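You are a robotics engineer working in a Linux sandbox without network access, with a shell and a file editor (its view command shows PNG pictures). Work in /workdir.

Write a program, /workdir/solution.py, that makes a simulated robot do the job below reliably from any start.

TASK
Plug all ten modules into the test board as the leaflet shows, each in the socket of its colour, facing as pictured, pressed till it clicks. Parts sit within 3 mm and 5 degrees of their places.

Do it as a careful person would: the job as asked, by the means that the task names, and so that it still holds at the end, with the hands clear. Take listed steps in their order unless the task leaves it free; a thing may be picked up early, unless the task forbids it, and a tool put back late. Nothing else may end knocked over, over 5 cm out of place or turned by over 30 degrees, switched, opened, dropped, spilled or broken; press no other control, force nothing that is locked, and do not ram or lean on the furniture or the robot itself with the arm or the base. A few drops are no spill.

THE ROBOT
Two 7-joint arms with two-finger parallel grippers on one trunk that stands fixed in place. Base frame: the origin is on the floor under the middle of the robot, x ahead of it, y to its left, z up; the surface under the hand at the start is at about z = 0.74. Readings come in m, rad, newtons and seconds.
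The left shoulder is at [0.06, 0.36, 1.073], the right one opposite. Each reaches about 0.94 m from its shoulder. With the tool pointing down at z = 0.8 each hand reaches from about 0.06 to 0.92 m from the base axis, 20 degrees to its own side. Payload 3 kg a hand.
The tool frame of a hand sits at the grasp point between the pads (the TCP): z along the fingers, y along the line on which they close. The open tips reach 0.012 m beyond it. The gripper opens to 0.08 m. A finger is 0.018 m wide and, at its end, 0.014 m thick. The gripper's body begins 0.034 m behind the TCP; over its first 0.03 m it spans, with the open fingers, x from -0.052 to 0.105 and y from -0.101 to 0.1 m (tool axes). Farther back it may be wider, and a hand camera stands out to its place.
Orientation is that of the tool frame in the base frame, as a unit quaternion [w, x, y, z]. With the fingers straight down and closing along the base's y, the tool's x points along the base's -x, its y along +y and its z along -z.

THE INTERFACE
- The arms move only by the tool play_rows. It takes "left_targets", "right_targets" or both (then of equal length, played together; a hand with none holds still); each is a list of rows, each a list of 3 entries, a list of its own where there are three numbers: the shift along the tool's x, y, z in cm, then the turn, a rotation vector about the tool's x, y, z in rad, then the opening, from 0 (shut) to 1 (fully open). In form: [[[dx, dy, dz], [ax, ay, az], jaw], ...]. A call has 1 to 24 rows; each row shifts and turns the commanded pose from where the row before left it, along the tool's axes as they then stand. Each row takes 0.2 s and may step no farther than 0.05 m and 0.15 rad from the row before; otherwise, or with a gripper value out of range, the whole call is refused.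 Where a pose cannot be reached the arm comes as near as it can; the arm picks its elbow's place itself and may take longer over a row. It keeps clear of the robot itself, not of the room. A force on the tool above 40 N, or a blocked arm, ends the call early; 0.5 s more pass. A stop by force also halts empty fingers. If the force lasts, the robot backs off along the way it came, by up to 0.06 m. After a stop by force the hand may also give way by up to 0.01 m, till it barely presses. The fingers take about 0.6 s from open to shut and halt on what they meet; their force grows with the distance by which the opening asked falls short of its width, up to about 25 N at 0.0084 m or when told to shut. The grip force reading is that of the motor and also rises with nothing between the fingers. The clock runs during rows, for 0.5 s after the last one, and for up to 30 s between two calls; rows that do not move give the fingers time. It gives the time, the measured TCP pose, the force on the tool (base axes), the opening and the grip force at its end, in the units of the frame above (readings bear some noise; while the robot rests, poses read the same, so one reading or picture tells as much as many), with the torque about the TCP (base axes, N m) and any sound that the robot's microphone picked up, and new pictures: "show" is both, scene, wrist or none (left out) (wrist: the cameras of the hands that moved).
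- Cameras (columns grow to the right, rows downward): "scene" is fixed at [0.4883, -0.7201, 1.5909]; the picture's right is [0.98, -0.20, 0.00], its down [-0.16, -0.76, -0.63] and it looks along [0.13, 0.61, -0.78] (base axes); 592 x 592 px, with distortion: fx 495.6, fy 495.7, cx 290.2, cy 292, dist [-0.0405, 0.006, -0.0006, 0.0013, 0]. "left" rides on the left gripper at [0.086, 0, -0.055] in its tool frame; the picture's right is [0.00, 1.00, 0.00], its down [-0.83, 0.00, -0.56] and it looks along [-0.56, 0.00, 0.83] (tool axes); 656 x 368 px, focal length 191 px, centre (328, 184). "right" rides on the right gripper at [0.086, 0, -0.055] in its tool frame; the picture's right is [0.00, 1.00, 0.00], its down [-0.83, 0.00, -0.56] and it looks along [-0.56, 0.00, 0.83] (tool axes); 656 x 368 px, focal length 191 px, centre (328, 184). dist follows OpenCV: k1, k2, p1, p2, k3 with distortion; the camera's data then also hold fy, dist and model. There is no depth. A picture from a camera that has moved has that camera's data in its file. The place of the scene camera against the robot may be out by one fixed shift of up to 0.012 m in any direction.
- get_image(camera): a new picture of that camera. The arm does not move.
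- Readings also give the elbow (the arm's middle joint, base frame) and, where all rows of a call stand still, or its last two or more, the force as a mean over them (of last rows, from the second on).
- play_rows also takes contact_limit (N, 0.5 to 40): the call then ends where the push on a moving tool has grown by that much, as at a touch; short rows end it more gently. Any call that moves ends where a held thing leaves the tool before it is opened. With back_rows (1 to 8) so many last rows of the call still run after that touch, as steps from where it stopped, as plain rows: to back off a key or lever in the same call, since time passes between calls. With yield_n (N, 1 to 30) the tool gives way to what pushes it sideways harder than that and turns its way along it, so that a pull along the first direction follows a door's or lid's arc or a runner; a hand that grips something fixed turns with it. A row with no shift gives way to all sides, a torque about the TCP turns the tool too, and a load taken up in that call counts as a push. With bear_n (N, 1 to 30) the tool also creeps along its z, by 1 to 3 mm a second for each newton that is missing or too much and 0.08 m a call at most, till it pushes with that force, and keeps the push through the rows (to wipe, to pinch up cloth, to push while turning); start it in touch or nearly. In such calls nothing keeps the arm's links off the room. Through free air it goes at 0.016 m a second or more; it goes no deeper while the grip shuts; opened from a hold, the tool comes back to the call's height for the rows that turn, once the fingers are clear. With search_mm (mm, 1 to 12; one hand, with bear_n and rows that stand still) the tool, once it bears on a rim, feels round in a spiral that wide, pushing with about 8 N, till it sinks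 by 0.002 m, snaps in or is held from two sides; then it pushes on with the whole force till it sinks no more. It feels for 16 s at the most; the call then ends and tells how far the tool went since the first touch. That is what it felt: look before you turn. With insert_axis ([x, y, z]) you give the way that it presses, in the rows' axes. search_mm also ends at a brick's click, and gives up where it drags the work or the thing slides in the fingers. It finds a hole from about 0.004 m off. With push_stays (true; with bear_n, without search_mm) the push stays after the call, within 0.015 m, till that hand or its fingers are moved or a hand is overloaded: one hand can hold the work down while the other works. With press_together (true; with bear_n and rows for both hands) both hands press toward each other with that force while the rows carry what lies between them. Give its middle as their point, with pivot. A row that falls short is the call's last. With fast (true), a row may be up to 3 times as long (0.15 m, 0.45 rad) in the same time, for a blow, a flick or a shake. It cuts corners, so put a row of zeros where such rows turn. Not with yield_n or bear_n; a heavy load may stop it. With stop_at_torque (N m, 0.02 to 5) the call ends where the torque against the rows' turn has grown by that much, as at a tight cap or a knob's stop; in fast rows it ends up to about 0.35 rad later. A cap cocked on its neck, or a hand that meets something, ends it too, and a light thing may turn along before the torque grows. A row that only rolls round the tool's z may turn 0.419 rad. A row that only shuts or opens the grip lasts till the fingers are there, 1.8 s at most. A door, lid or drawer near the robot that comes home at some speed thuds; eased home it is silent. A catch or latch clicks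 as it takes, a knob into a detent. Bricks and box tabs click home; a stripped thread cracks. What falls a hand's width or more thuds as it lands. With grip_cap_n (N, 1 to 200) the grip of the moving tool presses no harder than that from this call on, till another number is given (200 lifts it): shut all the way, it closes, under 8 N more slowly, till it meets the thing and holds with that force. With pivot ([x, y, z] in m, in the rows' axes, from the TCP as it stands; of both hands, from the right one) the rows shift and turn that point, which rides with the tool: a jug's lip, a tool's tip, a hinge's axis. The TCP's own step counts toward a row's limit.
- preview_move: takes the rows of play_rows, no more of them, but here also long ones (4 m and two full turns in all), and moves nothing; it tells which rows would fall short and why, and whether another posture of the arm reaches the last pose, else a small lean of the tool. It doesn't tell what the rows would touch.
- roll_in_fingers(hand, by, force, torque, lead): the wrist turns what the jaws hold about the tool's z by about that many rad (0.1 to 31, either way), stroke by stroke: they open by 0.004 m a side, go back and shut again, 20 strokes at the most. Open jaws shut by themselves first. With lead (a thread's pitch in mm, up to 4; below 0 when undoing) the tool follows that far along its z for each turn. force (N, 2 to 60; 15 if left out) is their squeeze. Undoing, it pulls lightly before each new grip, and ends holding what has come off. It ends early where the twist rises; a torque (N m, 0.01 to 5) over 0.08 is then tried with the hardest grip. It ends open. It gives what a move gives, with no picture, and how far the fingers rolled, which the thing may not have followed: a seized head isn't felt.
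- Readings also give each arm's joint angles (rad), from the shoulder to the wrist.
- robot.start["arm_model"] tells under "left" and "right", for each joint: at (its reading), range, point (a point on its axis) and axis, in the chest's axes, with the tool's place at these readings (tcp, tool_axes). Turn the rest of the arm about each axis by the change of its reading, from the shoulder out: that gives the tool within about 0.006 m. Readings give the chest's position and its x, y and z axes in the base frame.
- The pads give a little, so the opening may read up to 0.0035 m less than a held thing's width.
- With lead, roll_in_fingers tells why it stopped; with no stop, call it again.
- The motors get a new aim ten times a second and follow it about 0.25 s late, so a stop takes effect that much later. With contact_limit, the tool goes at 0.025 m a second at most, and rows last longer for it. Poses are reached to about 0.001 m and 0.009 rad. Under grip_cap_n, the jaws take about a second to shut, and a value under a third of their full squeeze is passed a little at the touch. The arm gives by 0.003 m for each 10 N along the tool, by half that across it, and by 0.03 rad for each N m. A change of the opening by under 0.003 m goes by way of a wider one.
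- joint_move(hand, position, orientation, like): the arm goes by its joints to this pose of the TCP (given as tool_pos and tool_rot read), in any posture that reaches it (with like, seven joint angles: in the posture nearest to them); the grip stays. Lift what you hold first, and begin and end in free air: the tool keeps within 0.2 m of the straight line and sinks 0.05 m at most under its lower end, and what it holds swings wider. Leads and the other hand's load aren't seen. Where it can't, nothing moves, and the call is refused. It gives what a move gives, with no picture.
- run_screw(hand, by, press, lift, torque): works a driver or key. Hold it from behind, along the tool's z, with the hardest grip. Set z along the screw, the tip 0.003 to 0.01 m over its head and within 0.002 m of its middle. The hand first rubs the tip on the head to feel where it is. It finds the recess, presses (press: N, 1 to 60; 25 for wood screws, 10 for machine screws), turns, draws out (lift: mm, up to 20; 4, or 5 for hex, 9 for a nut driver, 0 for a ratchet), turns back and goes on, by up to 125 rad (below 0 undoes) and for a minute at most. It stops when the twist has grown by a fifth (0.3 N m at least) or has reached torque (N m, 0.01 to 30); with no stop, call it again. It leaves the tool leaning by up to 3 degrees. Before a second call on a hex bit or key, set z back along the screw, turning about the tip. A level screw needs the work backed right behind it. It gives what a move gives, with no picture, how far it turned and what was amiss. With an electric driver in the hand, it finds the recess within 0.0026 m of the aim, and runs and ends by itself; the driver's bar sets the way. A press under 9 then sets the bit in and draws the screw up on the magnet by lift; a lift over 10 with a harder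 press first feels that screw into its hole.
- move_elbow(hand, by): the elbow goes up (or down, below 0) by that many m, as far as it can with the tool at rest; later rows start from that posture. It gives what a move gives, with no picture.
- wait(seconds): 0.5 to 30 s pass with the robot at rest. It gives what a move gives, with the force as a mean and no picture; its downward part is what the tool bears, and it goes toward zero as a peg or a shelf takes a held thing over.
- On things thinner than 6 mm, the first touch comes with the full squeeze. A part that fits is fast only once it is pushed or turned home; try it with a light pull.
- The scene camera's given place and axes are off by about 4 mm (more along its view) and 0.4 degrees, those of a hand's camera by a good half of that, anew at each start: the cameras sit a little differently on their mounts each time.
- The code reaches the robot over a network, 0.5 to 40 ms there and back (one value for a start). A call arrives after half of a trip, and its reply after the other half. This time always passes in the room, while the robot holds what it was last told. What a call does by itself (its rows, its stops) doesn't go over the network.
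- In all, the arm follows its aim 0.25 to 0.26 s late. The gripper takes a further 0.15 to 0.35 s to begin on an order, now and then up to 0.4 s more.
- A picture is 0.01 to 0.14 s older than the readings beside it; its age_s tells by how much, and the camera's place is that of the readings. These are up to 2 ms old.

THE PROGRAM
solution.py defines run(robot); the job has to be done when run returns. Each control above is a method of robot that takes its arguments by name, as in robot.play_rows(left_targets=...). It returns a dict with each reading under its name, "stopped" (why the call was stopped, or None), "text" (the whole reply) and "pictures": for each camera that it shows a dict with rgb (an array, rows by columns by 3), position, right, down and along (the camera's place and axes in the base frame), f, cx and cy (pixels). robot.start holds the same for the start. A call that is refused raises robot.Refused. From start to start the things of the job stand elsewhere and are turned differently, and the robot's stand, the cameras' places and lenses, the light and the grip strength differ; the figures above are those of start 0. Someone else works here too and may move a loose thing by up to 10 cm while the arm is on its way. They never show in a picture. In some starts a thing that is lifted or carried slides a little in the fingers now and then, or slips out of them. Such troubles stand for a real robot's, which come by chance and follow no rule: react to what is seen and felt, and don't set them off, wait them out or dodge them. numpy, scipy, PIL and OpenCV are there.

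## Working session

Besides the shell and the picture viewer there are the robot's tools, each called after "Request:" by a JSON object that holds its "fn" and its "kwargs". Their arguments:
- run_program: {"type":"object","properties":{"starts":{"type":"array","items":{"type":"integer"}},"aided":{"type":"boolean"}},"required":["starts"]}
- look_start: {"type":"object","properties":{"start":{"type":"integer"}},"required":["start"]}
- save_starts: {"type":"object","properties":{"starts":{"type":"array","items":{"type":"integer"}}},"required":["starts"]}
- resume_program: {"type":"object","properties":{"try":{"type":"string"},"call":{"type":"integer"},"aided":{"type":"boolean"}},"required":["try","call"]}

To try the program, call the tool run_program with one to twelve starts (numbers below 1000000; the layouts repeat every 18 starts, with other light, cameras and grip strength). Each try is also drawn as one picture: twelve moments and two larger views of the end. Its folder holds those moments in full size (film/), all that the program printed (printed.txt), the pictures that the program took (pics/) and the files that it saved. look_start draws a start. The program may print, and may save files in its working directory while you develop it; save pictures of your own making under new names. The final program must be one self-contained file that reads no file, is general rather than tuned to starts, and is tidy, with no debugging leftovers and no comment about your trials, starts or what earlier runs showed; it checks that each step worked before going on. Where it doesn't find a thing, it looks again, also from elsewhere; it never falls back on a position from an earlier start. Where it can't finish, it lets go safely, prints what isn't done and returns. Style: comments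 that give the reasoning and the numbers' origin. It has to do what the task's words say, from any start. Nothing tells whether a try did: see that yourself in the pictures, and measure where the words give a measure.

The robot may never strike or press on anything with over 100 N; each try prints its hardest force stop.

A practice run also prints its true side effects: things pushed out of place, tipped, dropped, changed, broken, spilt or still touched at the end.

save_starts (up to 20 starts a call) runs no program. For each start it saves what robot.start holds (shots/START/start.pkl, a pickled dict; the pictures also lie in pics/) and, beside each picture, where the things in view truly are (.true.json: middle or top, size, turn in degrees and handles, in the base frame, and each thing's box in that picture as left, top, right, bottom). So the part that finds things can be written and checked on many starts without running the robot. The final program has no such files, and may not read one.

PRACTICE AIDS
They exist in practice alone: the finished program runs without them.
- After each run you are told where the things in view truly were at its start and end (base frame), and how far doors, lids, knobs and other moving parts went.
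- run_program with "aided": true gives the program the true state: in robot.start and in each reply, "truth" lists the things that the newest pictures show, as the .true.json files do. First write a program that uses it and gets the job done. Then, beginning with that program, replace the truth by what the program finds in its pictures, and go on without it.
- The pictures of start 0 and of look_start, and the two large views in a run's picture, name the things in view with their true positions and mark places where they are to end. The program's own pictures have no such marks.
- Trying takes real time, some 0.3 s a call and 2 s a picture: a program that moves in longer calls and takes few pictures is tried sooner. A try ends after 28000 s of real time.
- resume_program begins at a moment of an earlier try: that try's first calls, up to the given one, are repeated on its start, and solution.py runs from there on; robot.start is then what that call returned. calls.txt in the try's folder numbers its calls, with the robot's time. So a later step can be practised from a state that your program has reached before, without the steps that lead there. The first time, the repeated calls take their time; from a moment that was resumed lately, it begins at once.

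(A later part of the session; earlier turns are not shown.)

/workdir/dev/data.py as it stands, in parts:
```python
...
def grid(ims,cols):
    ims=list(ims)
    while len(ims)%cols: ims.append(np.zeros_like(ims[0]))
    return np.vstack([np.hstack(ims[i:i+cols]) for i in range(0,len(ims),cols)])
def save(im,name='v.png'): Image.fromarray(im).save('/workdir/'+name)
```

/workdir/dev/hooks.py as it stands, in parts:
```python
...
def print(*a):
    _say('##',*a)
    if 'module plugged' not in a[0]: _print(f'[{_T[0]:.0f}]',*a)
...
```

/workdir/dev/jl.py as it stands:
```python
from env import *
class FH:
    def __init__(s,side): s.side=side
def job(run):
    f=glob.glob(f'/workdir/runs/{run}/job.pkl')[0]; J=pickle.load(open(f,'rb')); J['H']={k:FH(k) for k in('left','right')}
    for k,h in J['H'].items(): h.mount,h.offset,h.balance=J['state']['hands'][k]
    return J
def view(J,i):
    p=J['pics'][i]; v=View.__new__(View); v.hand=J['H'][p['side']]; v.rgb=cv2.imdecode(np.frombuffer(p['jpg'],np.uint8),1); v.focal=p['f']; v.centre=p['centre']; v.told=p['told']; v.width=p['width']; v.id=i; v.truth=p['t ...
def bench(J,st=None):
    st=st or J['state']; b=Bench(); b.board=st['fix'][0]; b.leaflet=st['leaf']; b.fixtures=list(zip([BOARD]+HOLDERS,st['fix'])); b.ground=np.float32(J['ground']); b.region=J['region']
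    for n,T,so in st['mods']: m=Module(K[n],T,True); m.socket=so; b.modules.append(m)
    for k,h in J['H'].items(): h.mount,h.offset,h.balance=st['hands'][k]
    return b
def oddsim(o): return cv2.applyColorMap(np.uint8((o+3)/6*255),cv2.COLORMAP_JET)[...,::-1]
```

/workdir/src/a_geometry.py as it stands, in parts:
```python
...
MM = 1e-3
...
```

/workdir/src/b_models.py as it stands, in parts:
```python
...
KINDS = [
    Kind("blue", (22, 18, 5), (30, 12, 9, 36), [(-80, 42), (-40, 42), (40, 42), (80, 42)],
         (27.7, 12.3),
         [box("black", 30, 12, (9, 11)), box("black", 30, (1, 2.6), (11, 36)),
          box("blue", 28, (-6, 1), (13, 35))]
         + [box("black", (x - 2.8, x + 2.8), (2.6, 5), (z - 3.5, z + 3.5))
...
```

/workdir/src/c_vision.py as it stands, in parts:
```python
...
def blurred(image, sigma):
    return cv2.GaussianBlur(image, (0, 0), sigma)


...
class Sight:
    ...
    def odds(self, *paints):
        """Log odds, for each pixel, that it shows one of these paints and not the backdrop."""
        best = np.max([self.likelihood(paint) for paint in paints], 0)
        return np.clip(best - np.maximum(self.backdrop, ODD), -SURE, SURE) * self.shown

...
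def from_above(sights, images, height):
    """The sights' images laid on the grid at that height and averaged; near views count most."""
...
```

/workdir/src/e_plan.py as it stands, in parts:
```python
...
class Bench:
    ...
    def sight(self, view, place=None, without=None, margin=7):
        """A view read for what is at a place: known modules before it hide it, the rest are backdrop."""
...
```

```bash
cd /workdir; grep -v "^\[ *[0-9.]*\]   \(c[0-9]\|pic\)" runs/013_start12/log.txt | cut -c1-200 | awk -F'[][]' '$2>1660' | grep -v "preview\|PARK\|RECOGNISE\|believes False" | head -90
```

```text
[1662.1] confirms False blue off [1.1] [-1.3] 0.35 TRUE d[-0.0, 0.0, -0.7] yaw0 tilt0/0
[1662.1] ## setback: the blue module is not where it should be
[1662.1] RECOVER
[1665.7] LEAD [0.703, -0.08, 0.779]
[1692.1] believes True blue [0.704, -0.08, 0.757] up [0.0, -0.01, 1.0] 1106 [-0.1, 1.2, -0.3] 0.48
[1692.1] facing blue True 3 TRUE d[0.7, 0.0, -0.4] yaw-0 tilt1/0
[1692.1] PICK blue right cost 0.5 axis 1 pitch 0 lean 0 [0.0, 0.0, 24.0] open 28 socket None goal [0.7037, -0.08, 0.78]
[1710.2] confirms True blue off [0.7] [0.6] 0.71 TRUE d[0.7, 0.0, -1.0] yaw-0 tilt0/0
[1721.6] confirms False blue off [3.8] [0.4] 0.39 TRUE d[-0.0, 0.0, -1.7] yaw0 tilt0/1
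[1721.6] ## setback: the blue module is not where it should be
[1721.6] RECOVER
[1725.2] LEAD [0.703, -0.08, 0.779]
[1741.6] believes True blue [0.703, -0.08, 0.758] up [-0.0, -0.03, 1.0] 1270 [0.6, -0.3, 1.2] 0.48
[1741.6] facing blue True 3 TRUE d[0.7, -0.2, -0.2] yaw-1 tilt1/1
[1741.6] PICK blue right cost 0.5 axis 1 pitch 0 lean 0 [0.0, 0.0, 24.0] open 28 socket None goal [0.7039, -0.0802, 0.78]
[1755.4] confirms True blue off [0.7] [0.7] 0.69 TRUE d[0.9, -0.2, -2.0] yaw-1 tilt0/1
[1769.5] confirms False blue off [3.5] [0.4] 0.36 TRUE d[-0.0, 0.0, -1.7] yaw1 tilt0/1
[1769.5] ## setback: the blue module is not where it should be
[1769.5] RECOVER
[1772.9] LEAD [0.703, -0.08, 0.779]
[1789.5] believes True blue [0.703, -0.08, 0.759] up [0.01, -0.03, 1.0] 1298 [0.6, -0.2, 1.2] 0.52
[1789.5] facing blue True 3 TRUE d[1.0, 0.1, 0.5] yaw-0 tilt2/1
[1789.5] PICK blue right cost 0.5 axis 1 pitch 0 lean 2 [0.0, 0.0, 22.0] open 28 socket None goal [0.7041, -0.0799, 0.7805]
[1805.8] confirms True blue off [0.5] [0.6] 0.71 TRUE d[1.0, 0.1, 0.5] yaw-0 tilt2/1
[1817.3] ## setback: the blue module is caught
[1817.3] RECOVER
[1820.5] LEAD [0.704, -0.08, 0.781]
[1836.9] believes True blue [0.703, -0.081, 0.759] up [0.03, -0.05, 1.0] 1358 [0.7, -0.1, 1.3] 0.51
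[1836.9] facing blue True 3 TRUE d[0.2, -0.2, 0.3] yaw0 tilt3/2
[1836.9] PICK blue right cost 0.5 axis 1 pitch 0 lean 3 [0.0, 0.0, 32.0] open 28 socket None goal [0.705, -0.0799, 0.7913]
[1850.0] confirms True blue off [0.1] [0.5] 0.67 TRUE d[0.2, -0.2, 0.3] yaw0 tilt3/2
[1862.8] ## setback: the blue module is caught
[1862.8] RECOVER
[1865.8] LEAD [0.704, -0.08, 0.782]
[1882.8] believes True blue [0.704, -0.081, 0.759] up [0.03, -0.07, 1.0] 1435 [0.7, 1.1, 0.3] 0.49
[1882.8] facing blue True 3 TRUE d[0.8, -0.1, 0.2] yaw-1 tilt4/4
[1894.9] PICK blue left cost 0.8 axis 1 pitch 15 lean 17 [-2.0, 0.0, 28.0] open 28 socket None goal [0.7055, -0.0778, 0.7871]
[1908.6] confirms False blue off [0.5] [-1.3] 0.64 TRUE d[0.8, -0.1, 0.2] yaw-1 tilt4/4
[1908.6] ## setback: the blue module is not where it should be
[1908.6] RECOVER
[1911.8] LEAD [0.705, -0.08, 0.782]
[1939.2] believes True blue [0.706, -0.08, 0.759] up [0.03, -0.01, 1.0] 1198 [0.2, 1.1, -0.0] 0.47
[1939.2] facing blue True 3 TRUE d[1.7, 0.1, 0.2] yaw0 tilt1/4
[1951.5] PICK blue left cost 0.6 axis 1 pitch 10 lean 11 [0.0, 0.0, 28.0] open 28 socket None goal [0.7058, -0.0796, 0.7872]
[1961.9] confirms False blue off [0.4] [-1.3] 0.61 TRUE d[1.7, 0.1, 0.2] yaw0 tilt1/4
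[1961.9] ## setback: the blue module is not where it should be
[1961.9] RECOVER
[1965.1] LEAD [0.706, -0.08, 0.782]
[1985.9] believes True blue [0.703, -0.08, 0.759] up [0.02, -0.09, 1.0] 1290 [-0.0, 1.0, 0.4] 0.45
[1985.9] facing blue True 3 TRUE d[1.0, 0.0, -0.0] yaw-1 tilt5/4
[1985.9] PICK blue right cost 0.8 axis 1 pitch 0 lean 5 [-10.0, 0.0, 22.0] open 28 socket None goal [0.7056, -0.0699, 0.7807]
[2005.6] confirms True blue off [0.4] [0.3] 0.66 TRUE d[1.0, 0.0, -0.0] yaw-1 tilt5/4
[2020.4] ## setback: the blue module is caught
[2020.4] RECOVER
[2023.8] LEAD [0.705, -0.08, 0.781]
[2040.4] believes True blue [0.704, -0.081, 0.759] up [0.04, -0.09, 0.99] 1325 [0.7, 0.1, 1.3] 0.49
[2040.4] facing blue True 3 TRUE d[1.4, -0.0, -0.8] yaw-0 tilt6/5
[2054.2] PICK blue left cost 0.9 axis 1 pitch 15 lean 18 [-2.0, 0.0, 28.0] open 28 socket None goal [0.7063, -0.0777, 0.7871]
[2069.1] confirms False blue off [0.3] [-1.4] 0.63 TRUE d[1.4, -0.0, -0.8] yaw-0 tilt6/5
[2069.1] ## setback: the blue module is not where it should be
[2069.1] RECOVER
[2072.5] LEAD [0.706, -0.08, 0.782]
[2099.9] believes True blue [0.705, -0.08, 0.76] up [0.04, -0.05, 1.0] 1258 [0.3, 1.2, 0.1] 0.45
[2099.9] facing blue True 3 TRUE d[1.4, 0.3, -0.5] yaw-1 tilt5/5
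[2099.9] PICK blue right cost 0.9 axis 1 pitch 5 lean 5 [10.0, -0.0, 28.0] open 28 socket None goal [0.7059, -0.0893, 0.7878]
[2116.7] confirms True blue off [1.0] [0.3] 0.69 TRUE d[1.4, 0.3, -0.5] yaw-1 tilt5/5
[2128.2] ## setback: the blue module is caught
[2128.2] RECOVER
[2131.2] LEAD [0.706, -0.08, 0.782]
[2147.8] believes True blue [0.704, -0.081, 0.759] up [0.04, -0.1, 0.99] 1368 [0.5, 0.4, 1.1] 0.5
[2147.8] facing blue True 3 TRUE d[1.3, 0.1, 0.2] yaw0 tilt6/5
[2147.8] PICK blue right cost 0.9 axis 1 pitch 0 lean 6 [-10.0, 0.0, 32.0] open 28 socket None goal [0.7069, -0.0693, 0.7907]
[2166.2] confirms True blue off [0.5] [0.2] 0.66 TRUE d[1.3, 0.1, 0.2] yaw0 tilt6/5
[2176.6] ## setback: the blue module is caught
[2176.6] RECOVER
[2180.0] LEAD [0.706, -0.08, 0.782]
[2196.6] believes True blue [0.704, -0.08, 0.762] up [0.04, -0.11, 0.99] 1445 [0.7, 0.2, 1.3] 0.52
[2196.6] facing blue True 3 TRUE d[0.8, 0.4, -0.2] yaw-1 tilt7/7
[2212.5] PICK blue left cost 1.0 axis 1 pitch 15 lean 18 [-2.0, 0.0, 28.0] open 28 socket None goal [0.7069, -0.0772, 0.7896]
[2221.3] confirms False blue off [0.4] [-1.3] 0.6 TRUE d[0.8, 0.4, -0.2] yaw-1 tilt7/7
[2221.3] ## setback: the blue module is not where it should be
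[2221.3] RECOVER
[2224.5] LEAD [0.706, -0.079, 0.784]
[2251.9] believes True blue [0.704, -0.08, 0.762] up [0.03, -0.09, 1.0] 1341 [0.4, 1.4, 0.1] 0.48
[2251.9] facing blue True 3 TRUE d[0.9, 0.6, -0.4] yaw0 tilt6/7
[2263.8] PICK blue left cost 1.0 axis 1 pitch 15 lean 18 [-2.0, 0.0, 28.0] open 28 socket None goal [0.707, -0.0771, 0.7894]
[2281.9] confirms False blue off [0.4] [-1.2] 0.57 TRUE d[0.9, 0.6, -0.4] yaw0 tilt6/7
[2281.9] ## setback: the blue module is not where it should be
[2281.9] RECOVER
[2285.4] LEAD [0.706, -0.079, 0.784]
```

```bash
cd /workdir; awk -F'[][]' '$2>1373 && $2<1427' runs/013_start12/log.txt | cut -c1-260;  awk -F'[][]' '$2>1510 && $2<1527' runs/013_start12/log.txt | cut -c1-260
```

```text
[1373.6]   c687 r 6r {'contact_limit': 6} [0.7039, -0.121, 0.8166] F [-0.2, 0.0, 0.3] w 0.0177
[1373.6]   pic 150
[1373.6] confirms True blue off [1.7] [0.1] 0.59 TRUE d[-0.0, 0.0, -0.7] yaw0 tilt0/0
[1373.6] ## blue module plugged
[1373.6] PICK blue right cost 0.9 axis 0 pitch 5 lean 5 [-0.0, -2.0, 28.0] open 46 socket (-40, 42) goal [0.4526, -0.0506, 0.768]
[1380.4]   c691 r 17r  [0.453, -0.0491, 0.8228] F [-0.5, 0.5, 1.2] w 0.0458
[1381.9]   c692 r 5r {'contact_limit': 3.0} [0.4523, -0.0499, 0.8218] F [-0.6, -0.5, 0.5] w 0.0458
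[1383.5]   c693 r 5r {'contact_limit': 3.0} [0.4532, -0.0502, 0.8228] F [0.1, -0.8, -0.1] w 0.0458
[1385.0]   c694 r 5r {'contact_limit': 3.0} [0.4532, -0.0503, 0.8229] F [0.6, 0.4, -0.3] w 0.0458
[1386.5]   c695 r 5r {'contact_limit': 3.0} [0.4539, -0.0494, 0.8219] F [0.3, -0.1, -0.2] w 0.0458
[1388.8]   c696 r 5r {'contact_limit': 3.0} [0.4526, -0.05, 0.7986] F [0.0, -0.3, 0.3] w 0.0458
[1388.8]   pic 151
[1388.8] confirms True blue off [0.6] [2.2] 0.56 TRUE d[-0.1, 0.4, 0.0] yaw0 tilt0/0
[1391.5]   c698 r 6r {'contact_limit': 3.0} [0.453, -0.05, 0.7663] F [0.4, 0.8, 0.8] w 0.0458
[1393.0]   c699 r 5r {'contact_limit': 3.0} [0.4529, -0.05, 0.7676] F [-0.1, -0.1, -0.1] w 0.0458
[1394.7]   c700 r 3r  [0.4529, -0.0501, 0.7676] F [-0.2, 0.1, -0.1] w 0.03
[1396.5]   c701 r 5r {'contact_limit': 6} [0.4527, -0.0502, 0.7796] F [0.4, -0.7, 0.0] w 0.03
[1401.9]   c703 r 24r  [0.6369, -0.0118, 0.8384] F [0.2, 0.5, -0.8] w 0.03
[1405.0]   c704 r 13r  [0.7009, 0.0013, 0.839] F [0.1, 0.3, 0.9] w 0.03
[1406.5]   c705 r 5r {'contact_limit': 3.0} [0.7018, -0.0001, 0.8368] F [0.5, -0.3, 0.3] w 0.03
[1408.0]   c706 r 5r {'contact_limit': 3.0} [0.7012, 0.0007, 0.8381] F [-0.4, 0.1, -0.6] w 0.03
[1409.5]   c707 r 5r {'contact_limit': 3.0} [0.7012, 0.0007, 0.838] F [0.0, -0.2, -0.8] w 0.03
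[1412.3]   c708 r 6r {'contact_limit': 3.0} [0.7019, 0.0008, 0.8014] F [-0.2, 0.0, -0.5] w 0.03
[1413.8]   c709 r 5r {'contact_limit': 3.0} [0.7016, 0.0008, 0.8024] F [0.0, 0.3, -0.3] w 0.03
[1413.8]   pic 152
[1413.8] inhand blue ([0.0, -0.3, -0.5], [-4.8, -0.0, 0.0]) [0.2] 0.58 exp TRUE d[0.1, -0.8, -0.1] yaw-0 tilt0/0 seen TRUE d[1.3, -0.8, -0.7] yaw-0 tilt5/0
[1413.8] brought [0.7029, 0.0, 0.7563] up [-0.0, -0.0, 1.0] tcp goal [0.6988, 0.0, 0.7846] lean 0
[1415.7]   c711 r 5r {'contact_limit': 3.0} [0.6992, 0.0008, 0.7936] F [0.1, -0.2, 0.2] w 0.03
[1418.8]   c712 r 8r {'bear_n': 25, 'search_mm': 4} [0.6992, 0.0004, 0.784] F [-0.2, -0.3, 0.9] w 0.03 the right tool went since the first touch: [0.0003, -0.0008, -0.007] heard: snap stopped in row 8 (right hand): it sank and bears again, or is held from two 
[1420.3]   c713 r 3r  [0.699, 0.0003, 0.7828] F [-0.5, 0.0, 0.8] w 0.0355
[1423.1]   c714 r 6r {'contact_limit': 6} [0.6992, 0.0011, 0.8169] F [0.2, -0.5, -0.4] w 0.0355
[1423.1]   pic 153
[1423.1] confirms False blue off [0.6] [-0.0] 0.6 TRUE d[0.9, 0.0, -0.7] yaw0 tilt0/5
[1423.1] ## setback: the blue module is not where it should be
[1423.1] RECOVER
[1424.8]   c716 r 5r {'contact_limit': 6} [0.6992, 0.0011, 0.8169] F [0.3, 0.1, 0.0] w 0.0355
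[1426.5]   c717 r 3r  [0.6992, 0.0011, 0.8169] F [0.3, -0.3, -0.2] w 0.08
[1426.5] LEAD [0.703, 0.0, 0.779]
[1510.3]   c756 l 5r {'contact_limit': 3.0} [0.7024, -0.0005, 0.8201] F [0.0, 0.1, -0.2] w 0.0278
[1511.8]   c757 l 5r {'contact_limit': 3.0} [0.7024, -0.0003, 0.8212] F [0.1, 0.1, -0.3] w 0.0278
[1513.5]   c758 l 5r {'contact_limit': 3.0} [0.7021, -0.0008, 0.813] F [0.8, -0.6, -0.2] w 0.0278
[1513.5]   pic 163
[1513.5] confirms True blue off [1.4] [0.2] 0.6 TRUE d[0.7, 0.3, -1.0] yaw-0 tilt0/5
[1516.4]   c760 l 6r {'contact_limit': 3.0} [0.7031, -0.0007, 0.7775] F [0.0, 0.3, 0.4] w 0.0278
[1517.9]   c761 l 5r {'contact_limit': 3.0} [0.7017, -0.0011, 0.7796] F [0.0, -0.2, 0.5] w 0.0278
[1519.4]   c762 l 5r {'contact_limit': 3.0} [0.7026, -0.0003, 0.7782] F [0.0, 0.7, 0.1] w 0.0278
[1520.9]   c763 l 3r  [0.7028, -0.0003, 0.7782] F [0.9, 0.0, 0.5] w 0.0115
[1522.1]   c764 l 5r {'contact_limit': 6} [0.7028, -0.0002, 0.7788] F [0.6, 0.4, 2.1] w 0.0115 stopped in row 2 (left hand): the force on the tool changed by as much as was asked; the commanded pose now li
[1523.7]   c765 l 3r  [0.7025, -0.0001, 0.7783] F [-0.4, -0.3, 0.0] w 0.018
[1526.4]   c766 l 6r {'contact_limit': 6} [0.7029, 0.0004, 0.8123] F [-0.2, 0.2, -0.7] w 0.018
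[1526.4]   pic 164
[1526.4] confirms True blue off [2.0] [0.5] 0.59 TRUE d[-0.1, 0.0, -1.7] yaw0 tilt0/1
[1526.4] ## blue module plugged
[1526.4] PARK
```

```bash
cd /workdir; tail -3 runs/013_start12/printed.txt runs/013_start2/printed.txt | cut -c1-300; grep "inhand\|PICK\|setback" runs/013_start2/log.txt | cut -c1-220 | head -60
```

```text
[ 769.9] PICK blue right cost 3.4 axis 0 pitch 60 lean 28 [0.0, 10.0, 32.0] open 46 socket None goal [0.4279, 0.1248, 0.7571]
[ 828.3] inhand blue ([0.0, 0.8, -2.1], [0.0, 0.0, 0.0]) [1.7] 0.37 exp TRUE d[-0.0, 0.0, 1.3] yaw-1 tilt0/1 seen TRUE d[0.6, -0.6, -0.8] yaw-1 tilt0/1
[ 861.3] PICK yellow right cost 4.4 axis 0 pitch 55 lean 34 [0.0, 10.0, 24.0] open 37 socket None goal [0.7467, -0.4212, 0.7565]
[ 916.5] inhand yellow ([0.0, -0.2, -0.9], [1.5, 0.0, -0.0]) [1.9] 0.67 exp TRUE d[-0.4, 0.6, 0.3] yaw-0 tilt0/2 seen TRUE d[-0.0, -0.0, -0.6] yaw-0 tilt2/2
[ 986.7] PICK blue left cost 0.5 axis 1 pitch 0 lean 0 [0.0, 0.0, 26.0] open 28 socket (-80, 42) goal [0.4195, -0.0811, 0.766]
[1019.0] inhand blue ([7.2, 0.0, -6.6], [-0.0, -1.9, -0.0]) [0.6] 0.48 exp TRUE d[0.6, -1.2, 0.5] yaw-0 tilt0/0 seen TRUE d[0.5, -7.8, -6.1] yaw-0 tilt2/0
[1060.0] inhand blue ([0.4, 0.0, -1.1], [-0.0, 2.1, -0.0]) [0.6] 0.56 exp TRUE d[-0.2, -7.4, -7.1] yaw0 tilt0/2 seen TRUE d[-0.2, -8.4, -8.2] yaw0 tilt2/2
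[1085.8] ## setback: the blue module did not go in
[1102.5] inhand blue ([7.9, 0.0, -6.8], [-0.0, -2.8, 0.0]) [2.2] 0.47 exp TRUE d[0.7, -9.2, -7.3] yaw-0 tilt0/0 seen TRUE d[0.6, -16.2, -14.1] yaw-0 tilt3/0
[1152.7] PICK blue right cost 0.5 axis 1 pitch 0 lean 0 [0.0, 0.0, 26.0] open 28 socket (-40, 42) goal [0.4205, -0.0648, 0.766]
[1199.1] inhand blue ([-6.4, -0.0, -2.2], [0.0, 5.1, 0.0]) [0.1] 0.17 exp TRUE d[-0.2, -0.6, -0.6] yaw0 tilt0/0 seen TRUE d[-0.2, 4.2, -2.9] yaw0 tilt5/0
[1218.7] ## setback: the blue module is not where it should be
[1268.1] PICK blue left cost 0.5 axis 1 pitch 0 lean 0 [0.0, 0.0, 26.0] open 28 socket None goal [0.7035, 0.0505, 0.782]
[1296.0] ## setback: the blue module is caught
[1331.6] PICK blue right cost 0.6 axis 1 pitch 10 lean 7 [0.0, 0.0, 24.0] open 28 socket None goal [0.7031, 0.0501, 0.7821]
[1346.1] ## setback: the blue module is not where it should be
[1505.1] PICK blue left cost 0.5 axis 1 pitch 0 lean 0 [0.0, 0.0, 26.0] open 28 socket (-80, 42) goal [0.5216, 0.0966, 0.766]
[1543.9] inhand blue ([4.9, -0.0, -4.5], [-0.0, -0.5, 0.0]) [0.6] 0.58 exp TRUE d[0.7, -1.7, -0.9] yaw0 tilt0/1 seen TRUE d[0.7, -6.4, -5.4] yaw0 tilt1/1
[1563.4] ## setback: the blue module is not where it should be
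[1724.3] PICK blue left cost 0.5 axis 1 pitch 0 lean 0 [0.0, 0.0, 24.0] open 28 socket None goal [0.7031, 0.0891, 0.78]
[1750.8] PICK blue left cost 0.9 axis 0 pitch 5 lean 5 [0.0, 2.0, 28.0] open 46 socket (80, 42) goal [0.438, 0.3184, 0.774]
[1789.4] inhand blue ([0.0, -2.9, -0.1], [-3.4, 0.0, -0.0]) [1.6] 0.5 exp TRUE d[1.3, -0.8, -0.1] yaw0 tilt0/0 seen TRUE d[-0.6, -0.8, -0.3] yaw0 tilt3/0
[1814.5] PICK blue right cost 2.7 axis 1 pitch 20 lean 20 [2.0, -0.0, 40.0] open 28 socket (-40, 42) goal [0.8189, -0.0474, 0.78]
[1849.7] inhand blue ([2.9, -0.0, -1.3], [-0.0, -12.5, -0.0]) [0.4] 0.17 exp TRUE d[-0.6, -0.1, 0.1] yaw0 tilt0/1 seen TRUE d[-0.6, 0.9, -1.7] yaw0 tilt13/1
[1849.7] ## setback: the blue module has slid too far in the fingers
[1864.9] inhand blue ([-13.3, 0.0, -0.2], [-0.0, 18.8, -0.0]) [2.0] 0.42 exp TRUE d[-1.0, 1.3, -1.5] yaw-0 tilt0/12 seen TRUE d[-4.7, 7.8, -2.7] yaw-0 tilt19/12
[1928.1] PICK blue right cost 0.5 axis 1 pitch 0 lean 0 [0.0, 0.0, 26.0] open 28 socket (40, 42) goal [0.5057, 0.0506, 0.766]
[1963.7] inhand blue ([-0.0, 0.0, -1.9], [-0.0, -4.7, 0.0]) [0.2] 0.19 exp TRUE d[-0.5, -0.9, 0.6] yaw0 tilt0/0 seen TRUE d[-0.5, 0.7, -1.4] yaw0 tilt5/0tail: option used in invalid context -- 3
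```

```bash
cd /workdir; ls dev/cache | head -50; python - <<'E'
import pickle
for r in ('007_start11','009_start29','008_start29'):
    import glob
    print(r,glob.glob(f'runs/{r}/*'))
E
cat runs/009_start29/printed.txt | cut -c1-250 | head -70
```

```text
bench109.pkl
bench112.pkl
bench116.pkl
bench117.pkl
bench118.pkl
bench124.pkl
fix108.pkl
fix109.pkl
fix110.pkl
fix111.pkl
fix112.pkl
fix113.pkl
fix114.pkl
fix116.pkl
fix117.pkl
fix118.pkl
fix119.pkl
fix120.pkl
fix121.pkl
fix122.pkl
fix123.pkl
fix124.pkl
fix125.pkl
fix126.pkl
fix127.pkl
fix133.pkl
fix142.pkl
mod108.pkl
mod109.pkl
mod110.pkl
mod111.pkl
mod112.pkl
mod113.pkl
mod114.pkl
mod116.pkl
mod117.pkl
mod118.pkl
mod119.pkl
mod120.pkl
mod121.pkl
mod122.pkl
mod123.pkl
mod124.pkl
mod125.pkl
mod126.pkl
mod127.pkl
mod133.pkl
mod142.pkl
tones.pkl
true.pkl
007_start11 ['runs/007_start11/film', 'runs/007_start11/calls.txt', 'runs/007_start11/solution.py', 'runs/007_start11/printed.txt', 'runs/007_start11/pics', 'runs/007_start11/log.pkl', 'runs/007_start11/film.png']
009_start29 ['runs/009_start29/film', 'runs/009_start29/calls.txt', 'runs/009_start29/solution.py', 'runs/009_start29/printed.txt', 'runs/009_start29/pics', 'runs/009_start29/log.pkl', 'runs/009_start29/film.png']
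008_start29 ['runs/008_start29/film', 'runs/008_start29/calls.txt', 'runs/008_start29/solution.py', 'runs/008_start29/printed.txt', 'runs/008_start29/pics', 'runs/008_start29/film.png']
right move [ 0.45 -0.45  1.05] err mm [-2.3  1.   0.2] deg [0.23 0.   0.11] t 2.4 F [-0.5, 0.8, -0.1] w 0.0801
left move [0.66 0.11 0.84] err mm [-0.1 -1.7  0.3] deg [0. 0. 0.] t 4.9 F [0.1, 0.4, 0.1] w 0.0804
left move [0.66 0.04 0.84] err mm [-0.6 -1.8  0.5] deg [0. 0. 0.] t 6.6 F [0.1, -0.1, -0.4] w 0.0804
left move [0.66 0.18 0.84] err mm [ 0.1  0.  -0.1] deg [ 0.    0.   -0.11] t 8.7 F [0.3, -1.0, -0.2] w 0.0804
left move [0.7  0.11 0.93] err mm [ 0.1 -0.2 -0.2] deg [0. 0. 0.] t 10.7 F [-0.5, -0.6, -0.8] w 0.0804
left move [0.72 0.11 0.83] err mm [-1.   0.5 -0.1] deg [-0.04  0.04 -0.23] t 12.6 F [-0.7, 0.2, 0.6] w 0.0804
left move [0.63 0.11 0.83] err mm [-0.1  0.  -0.3] deg [-0.29 -0.07 -0.3 ] t 15.1 F [-0.6, -0.5, -0.4] w 0.0804
left move [0.66 0.11 0.84] err mm [ 0.1 -0.2  0.3] deg [-0.19 -0.17  0.08] t 17.9 F [-0.1, 0.4, -0.4] w 0.0804
left move [0.66 0.08 0.84] err mm [ 0.8 -0.2 -0.6] deg [ 0.   -0.16  0.16] t 20.4 F [-0.2, -0.4, 0.2] w 0.0804
left move [0.61 0.08 0.84] err mm [ 0.2  0.  -0.3] deg [ 0.   -0.16  0.16] t 22.1 F [0.5, -0.6, -0.2] w 0.0804
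left move [0.66 0.11 0.84] err mm [ 0.4 -0.8 -0.3] deg [0.11 0.04 0.03] t 24.6 F [0.6, 0.1, -0.2] w 0.0804
left move [0.61 0.11 0.84] err mm [-0.3 -0.4 -0.1] deg [ 0.   -0.11  0.11] t 27.2 F [0.1, 0.5, -0.1] w 0.0804
left move [0.64 0.11 0.85] err mm [ 0.  -0.1  0.2] deg [ 0.14  0.18 -0.09] t 29.3 F [0.5, 0.9, -0.6] w 0.0804
left move [0.64 0.11 0.85] err mm [0.1 0.1 0.2] deg [-0.2  -0.16  0.2 ] t 33.2 F [0.5, 0.4, 0.3] w 0.0804
left move [0.66 0.14 0.84] err mm [0.  0.3 0. ] deg [0.   0.   0.02] t 38.0 F [0.0, -0.3, 0.0] w 0.0804
left move [0.45 0.45 1.05] err mm [-1.  -0.4 -0.4] deg [-0.34 -0.34 -0.23] t 40.5 F [-0.6, 0.2, -0.8] w 0.0804
right move [0.66 0.08 0.84] err mm [-1.8  0.5  1. ] deg [ 0.    0.   -0.11] t 44.6 F [-0.4, 1.4, -0.3] w 0.0801
right move [0.66 0.01 0.84] err mm [-0.8  0.4  0.9] deg [0. 0. 0.] t 46.4 F [0.8, -0.8, -0.2] w 0.0801
right move [0.66 0.15 0.84] err mm [-0.7  1.5 -0.3] deg [0. 0. 0.] t 48.5 F [0.3, -0.8, 0.6] w 0.0801
right move [0.7  0.08 0.93] err mm [-0.4  0.5 -0.3] deg [0. 0. 0.] t 50.4 F [0.4, 0.3, -0.2] w 0.0801
right move [0.72 0.08 0.83] err mm [-13.   -0.5  58.7] deg [ -0.11 -11.98   0.02] t 51.5 F [-0.1, -0.9, 0.0] w 0.0801
right move [0.63 0.08 0.83] err mm [-0.9  1.2  0.9] deg [ 0.05  0.04 -0.22] t 54.1 F [-0.2, -0.2, -0.6] w 0.0801
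right move [0.66 0.08 0.84] err mm [-1.2  0.6  1. ] deg [ 0.24 -0.27 -0.08] t 56.9 F [-0.5, 0.0, 1.1] w 0.0801
right move [0.66 0.11 0.84] err mm [-0.5  1.1  1.2] deg [-0.   -0.16 -0.16] t 59.4 F [0.4, -0.4, -0.2] w 0.0801
right move [0.61 0.11 0.84] err mm [-1.3  1.3  0.7] deg [ 0.    0.   -0.16] t 61.1 F [0.3, 0.9, 0.6] w 0.0801
right move [0.66 0.08 0.84] err mm [-1.4  1.   0.9] deg [ 0.27 -0.24 -0.18] t 63.7 F [0.1, -0.6, 0.2] w 0.0801
right move [0.61 0.08 0.84] err mm [-0.9  0.3  1.6] deg [0.34 0.11 0.  ] t 66.2 F [0.3, 0.0, -0.4] w 0.0801
right move [0.64 0.08 0.85] err mm [-1.2  0.5  0.8] deg [ 0.05  0.04 -0.22] t 68.3 F [-0.3, 0.2, 0.2] w 0.0801
right move [0.64 0.08 0.85] err mm [-1.2  0.5  1. ] deg [ 0.41 -0.06 -0.31] t 72.3 F [0.0, 0.1, -0.1] w 0.0801
right move [0.66 0.05 0.84] err mm [-1.4  0.3  0.8] deg [ 0.18 -0.15 -0.18] t 77.0 F [-0.9, 0.4, -0.6] w 0.0801
right move [ 0.45 -0.45  1.05] err mm [-3.2  1.8  0.2] deg [ 0.34 -0.11  0.  ] t 80.1 F [0.1, 0.8, -0.1] w 0.0801
right move [ 0.44 -0.42  0.85] err mm [-2.5  0.6 -0.7] deg [ 0.24 -0.08  0.  ] t 83.1 F [0.0, -0.7, 1.3] w 0.0801
right move [ 0.44  -0.42   0.756] err mm [-2.8  1.  -0.4] deg [ 0.24 -0.08 -0.16] t 85.0 F [-0.4, -0.5, -0.2] w 0.0801
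TOUCH 0 camera down 0.012399999999999967 [1.1, -0.7, 0.0] [-0.01, 0.03, 0.0] stopped [0.365, 0.417, -0.321, 2.642, 0.925, 0.166, -2.419]
right move [ 0.44 -0.42  0.85] err mm [ 0.9 -0.1 -0.5] deg [ 0.16 -0.   -0.  ] t 87.7 F [-0.2, -1.0, -1.0] w 0.0801
right move [ 0.44 -0.42  0.85] err mm [ 0.9  0.  -0.4] deg [-0.12  0.24 -0.04] t 88.8 F [-0.5, 0.1, 0.7] w 0.0801
right move [ 0.44   -0.42    0.7584] err mm [ 0.5  0.2 -0.3] deg [-0.03  0.17  0.05] t 90.7 F [0.2, -0.9, -0.7] w 0.0801
TOUCH 20 camera up 0.014800000000000035 [0.3, 0.1, 0.2] [0.02, -0.01, 0.01] stopped [0.682, 0.489, -0.714, 2.695, -0.436, 0.086, -1.108]
right move [ 0.44 -0.42  0.85] err mm [-0.2  0.4 -0.8] deg [ 0.08 -0.05  0.17] t 93.2 F [-0.2, 0.0, 0.0] w 0.0801
right move [ 0.44 -0.42  0.85] err mm [-0.4 -0.6  0.1] deg [ 0.18 -0.46 -0.11] t 94.1 F [0.3, 0.4, -0.5] w 0.0801
right move [ 0.44  -0.42   0.759] err mm [-0.1 -0.2  0. ] deg [ 0.03 -0.36  0.2 ] t 96.0 F [-0.1, -0.5, -0.4] w 0.0801
TOUCH 35 camera up 0.015800000000000036 [0.0, 0.7, 0.6] [-0.02, 0.04, 0.0] stopped [0.904, 0.579, -0.838, 2.632, -0.791, 0.26, -0.654]
right move [ 0.44 -0.42  0.85] err mm [ 2.  -0.2 -0.6] deg [ 0.08 -0.03  0.18] t 98.8 F [0.0, 0.4, 0.5] w 0.0801
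right move [ 0.44 -0.42  0.85] err mm [ 1.5 -0.2 -0.5] deg [-0.08  0.06  0.15] t 99.8 F [0.0, -0.9, 0.5] w 0.0801
right move [ 0.44   -0.42    0.7588] err mm [ 0.1 -0.9 -0.9] deg [-0.    0.14  0.12] t 101.7 F [-0.1, -0.1, 0.0] w 0.0801
TOUCH 45 camera up 0.015000000000000013 [-0.1, 0.5, 0.0] [0.01, 0.0, 0.0] stopped [0.976, 0.642, -0.822, 2.58, -0.848, 0.417, -0.52]
right move [ 0.44 -0.42  0.85] err mm [-0.3  0.5 -0.3] deg [0.26 0.11 0.04] t 104.1 F [0.3, 0.7, 0.4] w 0.0801
right move [ 0.44 -0.42  0.85] err mm [ 0.  -0.4  0.6] deg [ 0.09 -0.19 -0.36] t 105.0 F [0.1, 0.3, -0.1] w 0.0801
right move [ 0.44   -0.42    0.7671] err mm [-0.5 -0.6 -0.3] deg [-0.09 -0.07 -0.14] t 107.0 F [-0.2, -0.3, 1.2] w 0.0801
TOUCH 55 camera up 0.017000000000000015 [0.4, 0.0, 0.5] [0.01, 0.03, -0.03] stopped [1.031, 0.702, -0.785, 2.534, -0.853, 0.585, -0.433]
right move [ 0.44 -0.42  0.85] err mm [ 0.7 -0.2 -1. ] deg [ 0.18 -0.11  0.15] t 110.4 F [1.5, -0.9, -0.4] w 0.0801
right move [ 0.44 -0.42  0.85] err mm [ 0.3 -0.1 -0.5] deg [ 0.07  0.16 -0.2 ] t 111.3 F [0.6, -0.2, -0.2] w 0.0801
right move [ 0.44   -0.42    0.7768] err mm [ 0.2  0.9 -0.2] deg [ 0.07  0.25 -0.06] t 113.0 F [0.6, 0.1, -0.2] w 0.0801
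TOUCH 65 camera up 0.027800000000000047 [-0.1, 0.8, 1.6] [0.05, 0.0, 0.02] stopped [1.079, 0.747, -0.754, 2.485, -0.838, 0.763, -0.403]
right move [ 0.44 -0.42  0.85] err mm [-0.8  0.3  0.2] deg [ 0.36  0.   -0.  ] t 116.0 F [0.3, 1.0, -1.2] w 0.0801
right move [ 0.44 -0.42  0.85] err mm [-0.6  0.   0.1] deg [-0.21 -0.25  0.04] t 119.0 F [-0.5, 0.2, -0.1] w 0.0801
right move [ 0.44   -0.42    0.7584] err mm [-0.1 -0.7 -0.5] deg [-0.21 -0.23 -0.12] t 120.9 F [-0.6, -0.7, -0.7] w 0.0801
TOUCH -20 camera down 0.014700000000000046 [-0.1, -0.6, -0.1] [0.0, 0.05, -0.01] stopped [0.564, 0.494, -0.686, 2.543, 1.286, 0.681, -2.852]
right move [ 0.44 -0.42  0.85] err mm [-0.9  1.2  0. ] deg [-0.   -0.16 -0.03] t 123.4 F [-0.7, 0.2, 0.0] w 0.0801
right move [ 0.44 -0.42  0.85] err mm [-0.4  0.9  0.3] deg [ 0.08 -0.28  0.09] t 124.3 F [0.0, -0.9, 0.2] w 0.0801
right move [ 0.44   -0.42    0.7671] err mm [-0.8  1.3 -0.6] deg [ 0.1  -0.26  0.02] t 126.3 F [0.4, 0.1, 0.3] w 0.0801
TOUCH -30 camera down 0.01529999999999998 [0.4, -0.2, 0.6] [-0.01, 0.01, 0.01] stopped [0.503, 0.539, -0.724, 2.498, 1.299, 0.913, -2.929]
right move [ 0.44 -0.42  0.85] err mm [ 0.1 -0.2  0.6] deg [-0.08 -0.08 -0.02] t 130.2 F [0.4, 0.5, 1.3] w 0.0801
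right move [ 0.44 -0.42  0.85] err mm [-0.1  0.6  0.2] deg [-0.34 -0.08  0.23] t 131.2 F [0.2, -0.5, 0.6] w 0.0801
right move [ 0.44   -0.42    0.7854] err mm [ 0.4  0.3 -0.4] deg [-0.31 -0.06  0.15] t 132.9 F [-0.6, 0.0, 0.1] w 0.0801
TOUCH -40 camera down 0.023299999999999987 [0.8, -0.1, -0.3] [0.01, 0.02, 0.0] stopped [0.424, 0.576, -0.745, 2.449, 1.272, 1.122, -2.971]
right move [ 0.44 -0.42  0.85] err mm [-0.6  1.  -0.3] deg [ 0.08  0.34 -0.22] t 137.6 F [-0.3, -0.3, -0.9] w 0.0801
right move [ 0.44 -0.42  0.85] err mm [-0.7 -0.3  0.7] deg [0.2  0.11 0.14] t 138.5 F [0.0, 0.0, -0.6] w 0.0801
right move [ 0.44   -0.42    0.8026] err mm [-0.3  0.8 -0.4] deg [0.2  0.11 0.14] t 140.0 F [0.3, -0.5, -0.8] w 0.0801
TOUCH -50 camera down 0.04180000000000006 [0.9, -0.2, -0.8] [-0.01, -0.04, 0.0] stopped [0.323, 0.585, -0.737, 2.405, 1.225, 1.323, -2.986]
```

```bash
cd /workdir; for r in 013_start12 013_start2; do tail -n 2 runs/$r/printed.txt | cut -c1-300; done; grep -v "move \[" runs/009_start29/printed.txt | grep -v TOUCH | cut -c1-230 | head -50; grep -i "held\|slid\|slip" runs/007_start11/printed.txt | cut -c1-200 | head; awk -F'[][]' '$2>1826 && $2<1870' runs/013_start2/log.txt | cut -c1-200
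```

```text
[3369] not finished (not everything could be found); not plugged: blue, black, teal, beige, purple, white, yellow
end t=3386 calls 1720 pics 357 real 3841 cpu 551
[2859] not finished (not everything could be found); not plugged: blue, black, teal, beige, purple, white, yellow
end t=2861 calls 1427 pics 294 real 3284 cpu 425
STOP stopped in row 2 (right hand): the held thing left the tool; the commanded pose is now the measured one
STOP stopped in row 6 (right hand): the force on the tool passed its limit at 43 N (the readings are from after the stop); the commanded pose is now the measured one
   >> t: 24.8 | left_tool_pos: [0.7032, 0.1892, 0.7812] | left_contact_force: [-0.3, 0.2, 1.4] | left_mean force: [-1.04, 0.29, 8.41] | left_torque: [0.0, 0.0, 0.03] | left_gripper_width: 0.0116 | lef
   >> t: 54.8 | left_tool_pos: [0.6378, 0.1099, 0.7812] | left_contact_force: [-0.3, -0.7, 0.7] | left_mean force: [0.17, -0.02, 7.59] | left_torque: [-0.01, 0.02, 0.01] | left_gripper_width: 0.0355 |
STOP stopped in row 1 (left hand): the held thing left the tool; the commanded pose is now the measured one
   >> t: 116.0 | left_tool_pos: [0.6576, 0.0408, 0.7893] | left_contact_force: [0.6, -0.1, 0.9] | left_mean force: [-0.16, -0.06, 8.26] | left_torque: [-0.01, -0.01, -0.01] | left_gripper_width: 0.020
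   >> t: 139.4 | left_tool_pos: [0.6146, 0.1807, 0.7854] | left_contact_force: [-0.4, 0.0, 0.7] | left_mean force: [-0.76, 0.37, 7.57] | left_torque: [-0.02, -0.04, 0.03] | left_gripper_width: 0.0132 
   >> t: 166.7 | left_tool_pos: [0.6138, 0.0419, 0.781] | left_contact_force: [-0.5, 0.3, 1.4] | left_mean force: [0.75, 0.0, 8.21] | left_torque: [-0.01, 0.01, 0.01] | left_gripper_width: 0.0113 | le
[1826.3]   c890 r 5r {'contact_limit': 3.0} [0.8189, -0.0486, 0.8239] F [-0.2, 0.0, -0.2] w 0.0288
[1827.8]   c891 r 5r {'contact_limit': 3.0} [0.8193, -0.0483, 0.824] F [0.5, -0.3, -0.6] w 0.0288
[1830.1]   c892 r 5r {'contact_limit': 3.0} [0.8196, -0.0481, 0.8005] F [0.8, 0.8, -0.8] w 0.0288
[1831.6]   c893 r 5r {'contact_limit': 3.0} [0.82, -0.0479, 0.7996] F [-0.6, -0.6, -0.4] w 0.0288
[1833.1]   c894 r 5r {'contact_limit': 3.0} [0.819, -0.0476, 0.7998] F [-0.1, 0.0, -0.8] w 0.0288
[1833.1]   pic 172
[1833.1] confirms True blue off [2.4] [1.7] 0.49 TRUE d[0.5, -0.3, 0.0] yaw1 tilt0/0
[1835.4]   c896 r 5r {'contact_limit': 3.0} [0.8196, -0.0471, 0.7796] F [0.4, -0.2, -0.8] w 0.0288
[1836.9]   c897 r 5r {'contact_limit': 3.0} [0.8193, -0.0493, 0.7806] F [-0.1, 0.3, -0.2] w 0.0288
[1838.4]   c898 r 5r {'contact_limit': 3.0} [0.8189, -0.0478, 0.7801] F [-0.2, 1.1, -0.4] w 0.0288
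[1839.9]   c899 r 3r  [0.8189, -0.0478, 0.7801] F [0.2, -0.7, 0.5] w 0.0114
[1841.7]   c900 r 5r {'contact_limit': 6} [0.8185, -0.0479, 0.7919] F [0.0, 0.0, -1.1] w 0.0114
[1846.5]   c902 r 21r  [0.7034, 0.0465, 0.8498] F [-0.3, -0.5, -0.6] w 0.0114
[1848.0]   c903 r 5r {'contact_limit': 3.0} [0.7025, 0.0466, 0.8499] F [0.9, 0.0, -0.4] w 0.0114
[1849.7]   c904 r 6r {'contact_limit': 3.0} [0.7017, 0.0474, 0.8342] F [-0.1, 0.7, -0.4] w 0.0114 stopped in row 3 (right hand): the force on the tool changed by as much as was asked; the commanded po
[1849.7]   pic 173
[1849.7] inhand blue ([2.9, -0.0, -1.3], [-0.0, -12.5, -0.0]) [0.4] 0.17 exp TRUE d[-0.6, -0.1, 0.1] yaw0 tilt0/1 seen TRUE d[-0.6, 0.9, -1.7] yaw0 tilt13/1
[1849.7] ## setback: the blue module has slid too far in the fingers
[1849.7] RECOVER
[1851.6]   c906 r 5r {'contact_limit': 6} [0.7017, 0.0474, 0.8437] F [-0.3, -0.1, 0.2] w 0.0114
[1851.6] PUT_DOWN
[1855.3]   c908 r 15r  [0.5069, 0.0532, 0.8529] F [0.5, -0.8, 0.3] w 0.0114
[1856.9]   c909 r 5r {'contact_limit': 3.0} [0.5046, 0.0517, 0.8512] F [0.5, 0.0, 0.4] w 0.0114
[1858.4]   c910 r 5r {'contact_limit': 3.0} [0.5034, 0.0518, 0.8498] F [0.2, 0.3, -0.8] w 0.0114
[1859.9]   c911 r 5r {'contact_limit': 3.0} [0.5047, 0.0527, 0.8509] F [0.3, -0.3, -0.3] w 0.0114
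[1863.4]   c912 r 7r {'contact_limit': 3.0} [0.5022, 0.0523, 0.7952] F [0.3, 0.5, 0.0] w 0.0114
[1864.9]   c913 r 5r {'contact_limit': 3.0} [0.5044, 0.0527, 0.7962] F [0.0, -0.1, -0.9] w 0.0114
[1864.9]   pic 174
[1864.9] inhand blue ([-13.3, 0.0, -0.2], [-0.0, 18.8, -0.0]) [2.0] 0.42 exp TRUE d[-1.0, 1.3, -1.5] yaw-0 tilt0/12 seen TRUE d[-4.7, 7.8, -2.7] yaw-0 tilt19/12
[1864.9] brought [0.5, 0.06, 0.74] up [-0.0, 0.0, 1.0] tcp goal [0.5036, 0.0538, 0.7855] lean 14
[1867.2]   c915 r 8r {'contact_limit': 3.0} [0.5048, 0.0519, 0.7883] F [0.3, 0.5, 0.4] w 0.0114
[1868.7]   c916 r 5r {'contact_limit': 3.0} [0.5037, 0.0536, 0.7883] F [-0.2, -1.0, 0.1] w 0.0114
```

```bash
cd /workdir; ls runs/013_start12/pics | head -8; du -sh runs/013_start12/* ; df -h /workdir /tmp | cat; cat dev/data.py dev/tspots.py dev/tbench.py dev/laypic.py | cut -c1-260
```

```text
000_left.json
000_left.png
000_right.json
000_right.png
000_scene.json
000_scene.png
006_left.json
006_left.png
40K	runs/013_start12/calls.txt
2.2M	runs/013_start12/film
1.2M	runs/013_start12/film.png
99M	runs/013_start12/job.pkl
116K	runs/013_start12/log.txt
100M	runs/013_start12/pics
4.0K	runs/013_start12/printed.txt
88K	runs/013_start12/solution.py
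Filesystem      Size  Used Avail Use% Mounted on
/dev/vda        252G  3.0G   79G   4% /
/dev/vda        252G  3.0G   79G   4% /
import pickle,glob,cv2,numpy as np
from PIL import Image
def runs(): 
    return {int(f.split('start')[-1].split('/')[0]):f for f in sorted(glob.glob('/workdir/runs/*/data.pkl'))}
def load(s):
    d=pickle.load(open(runs()[s],'rb'))
    for l in d['log']: l['pic']['rgb']=cv2.imdecode(np.frombuffer(l['pic']['rgb'],np.uint8),1)
    return d
def grid(ims,cols):
    ims=list(ims)
    while len(ims)%cols: ims.append(np.zeros_like(ims[0]))
    return np.vstack([np.hstack(ims[i:i+cols]) for i in range(0,len(ims),cols)])
def save(im,name='v.png'): Image.fromarray(im).save('/workdir/'+name)
from env import *
P=sorted({p for k in KINDS for p in k.paints}-{'pin','metal','stripe','gold'})
for s in map(int,sys.argv[1:]):
    d=scene(s); sv=[l for l in d['log'] if l['tag'] in('survey','board')]
    t0=time.time(); S=[Sight(l['v'],d['fix'],d['leaf']) for l in sv if l['tag']=='survey']
    C={tuple(a['centre']):a['name'][:4] for l in sv for a in l['truth'] if max(a['size'])<0.05}; names=list(C.values()); C=np.array(list(C))
    reach=np.hypot(GRID[...,0]-0.06,abs(GRID[...,1])-0.36)<0.92
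    sp=unexplained(S,P,ndimage.binary_erosion(d['F']['mat'],iterations=4)&reach&~in_rectangle(GRID,d['leaf'][0][1],(-220,220),(0,400)))
    D=np.linalg.norm(sp[:,None,:2]-C[:,:2],axis=2)*1e3
    print(s,len(sp),' '.join(f'{names[j]}{D[i,j]:.0f}' if D[i,j]<30 else f'[{sp[i,0]:.2f},{sp[i,1]:.2f}]' for i,j in enumerate(D.argmin(1)[:16])),'MISS',[(names[j],C[j].tolist()) for j in range(len(C)) if D[:,j].min()>30],round(time.time()-t0),flush=True)
from env import *
from laypic import lays
class FakeRobot:
    class Refused(Exception): pass
    def __init__(s,start): s.start=start
def build(s,force=False):
    d=load(s); rb=FakeRobot(d['start']); H={k:Hand(rb,k) for k in('left','right')}; b=Bench(); f=f'/workdir/dev/cache/bench{s}.pkl'
    for l in d['log']: l['v']=View(H[l['side']],l['pic'])
    sv=[l['v'] for l in d['log'] if l['tag']=='survey']
    if force or not os.path.exists(f):
        for h in H.values(): h.balance=white_balance([v for v in sv if v.hand is h])
        b.find_fixtures(sv); av=sv+[l['v'] for l in d['log'] if l['tag']=='board']; b.calibrate(av,list(H.values())); b.find_fixtures(av)
        pickle.dump((b.board,b.leaflet,b.region,[T for _,T in b.fixtures],b.ground,{k:(h.mount,h.offset,h.balance) for k,h in H.items()}),open(f,'wb'))
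    b.board,b.leaflet,b.region,Ts,b.ground,hs=pickle.load(open(f,'rb')); b.fixtures=list(zip([BOARD]+HOLDERS,Ts))
    for k,h in H.items(): h.mount,h.offset,h.balance=hs[k]
    return d,b,list(H.values()),sv
if __name__=='__main__':
    ims=[]
    for s in map(int,sys.argv[1:]):
        t0=time.time(); d,b,H,sv=build(s,True); F=pickle.load(open(f'cache/fix{s}.pkl','rb'))
        print(s,b.shows(sv),err(F['board'],b.board),err(F['holders'][1],b.fixtures[1][1]),round(time.time()-t0),flush=True)
        im=cv2.applyColorMap(np.uint8(np.clip(np.sqrt(b.ground[::4,::4]/0.3),0,1)*255),cv2.COLORMAP_VIRIDIS)[...,::-1].copy(); im[b.region]//=2; im[b.region,0]+=90
        ims.append(im[::-1,::-1])
    save(grid(ims,3),'v%s.png'%os.environ.get('N',''))
from env import *
COL=dict(blue=(40,80,255),black=(0,0,0),teal=(0,180,170),beige=(220,190,140),purple=(160,40,200),white=(255,255,255),yellow=(255,220,0),red=(255,0,0),grey=(150,150,150),steel=(190,190,190),green=(60,150,70),pocket=(110,110,110),hole=(30,30,30),pin=(230,230,200
def top(things,c=(0.66,0),span=(0.62,1.1),k=600):
    im=np.full((int(span[0]*k),int(span[1]*k),3),(70,90,120),np.uint8); L=[]
    for sh,T in things:
        for so in sh.solids:
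            P=carry(T,so.corners); L.append((P[:,2].max(),so.paint,P))
    for z,p,P in sorted(L,key=lambda a:a[0]):
        uv=np.c_[(c[1]-P[:,1]+span[1]/2)*k,(c[0]-P[:,0]+span[0]/2)*k]
        cv2.fillConvexPoly(im,cv2.convexHull(np.int32(uv*16)),COL[p],shift=4)
    return im
def layout(s):
    F=pickle.load(open(f'/workdir/dev/cache/fix{s}.pkl','rb')); M=pickle.load(open(f'/workdir/dev/cache/mod{s}.pkl','rb'))
    return F,[(K[n],T[0]) for t,n,T,r in M]
def lays():
    L={}
    for s in sorted(runs()):
        if s%18 not in L and os.path.exists(f'/workdir/dev/cache/mod{s}.pkl'): L[s%18]=s
    return dict(sorted(L.items()))
if __name__=='__main__':
    ims=[]
    for l,s in lays().items():
        F,M=layout(s)
        im=top([(BOARD,F['board']),(LEAFLET,F['leaf'])]+list(zip(HOLDERS[::-1],F['holders']))+[(k.shape,T) for k,T in M],k=560)
        cv2.putText(im,str(l),(5,25),0,0.9,(255,255,0),2); im[-2:]=0; im[:,-2:]=0; ims.append(im)
    save(grid(ims,3))
```

```bash
cd /workdir/dev; cat > tsp2.py <<'E'
from jl import *
ims=[]
for run in sys.argv[1:]:
    J=job(run); b=bench(J); b.modules=[]
    views=[view(J,i) for i in range(14)]
    S=[b.sight(v) for v in views]
    rgb=np.stack([from_above(S,[s.image[...,c] for s in S],0) for c in range(3)],-1)
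    paints={p for k in KINDS for p in k.paints}-{"pin","metal","stripe","gold"}
    ev=[np.clip(s.odds(*paints),-0.3,None) for s in S]
    votes=np.max([blurred(from_above(S,ev,h*MM),1.5) for h in (10,25)],0)
    a=np.uint8(np.clip(rgb*1.5,0,255)); o=oddsim(np.clip(votes*2-3,-3,3)).copy(); o[~b.region]//=2
    ims+= [cv2.resize(x[::-1,::-1],None,fx=2,fy=2,interpolation=cv2.INTER_NEAREST) for x in (a,o)]
save(grid(ims,2))
E
python tsp2.py 013_start12 013_start2
```

```text
(no output)
```

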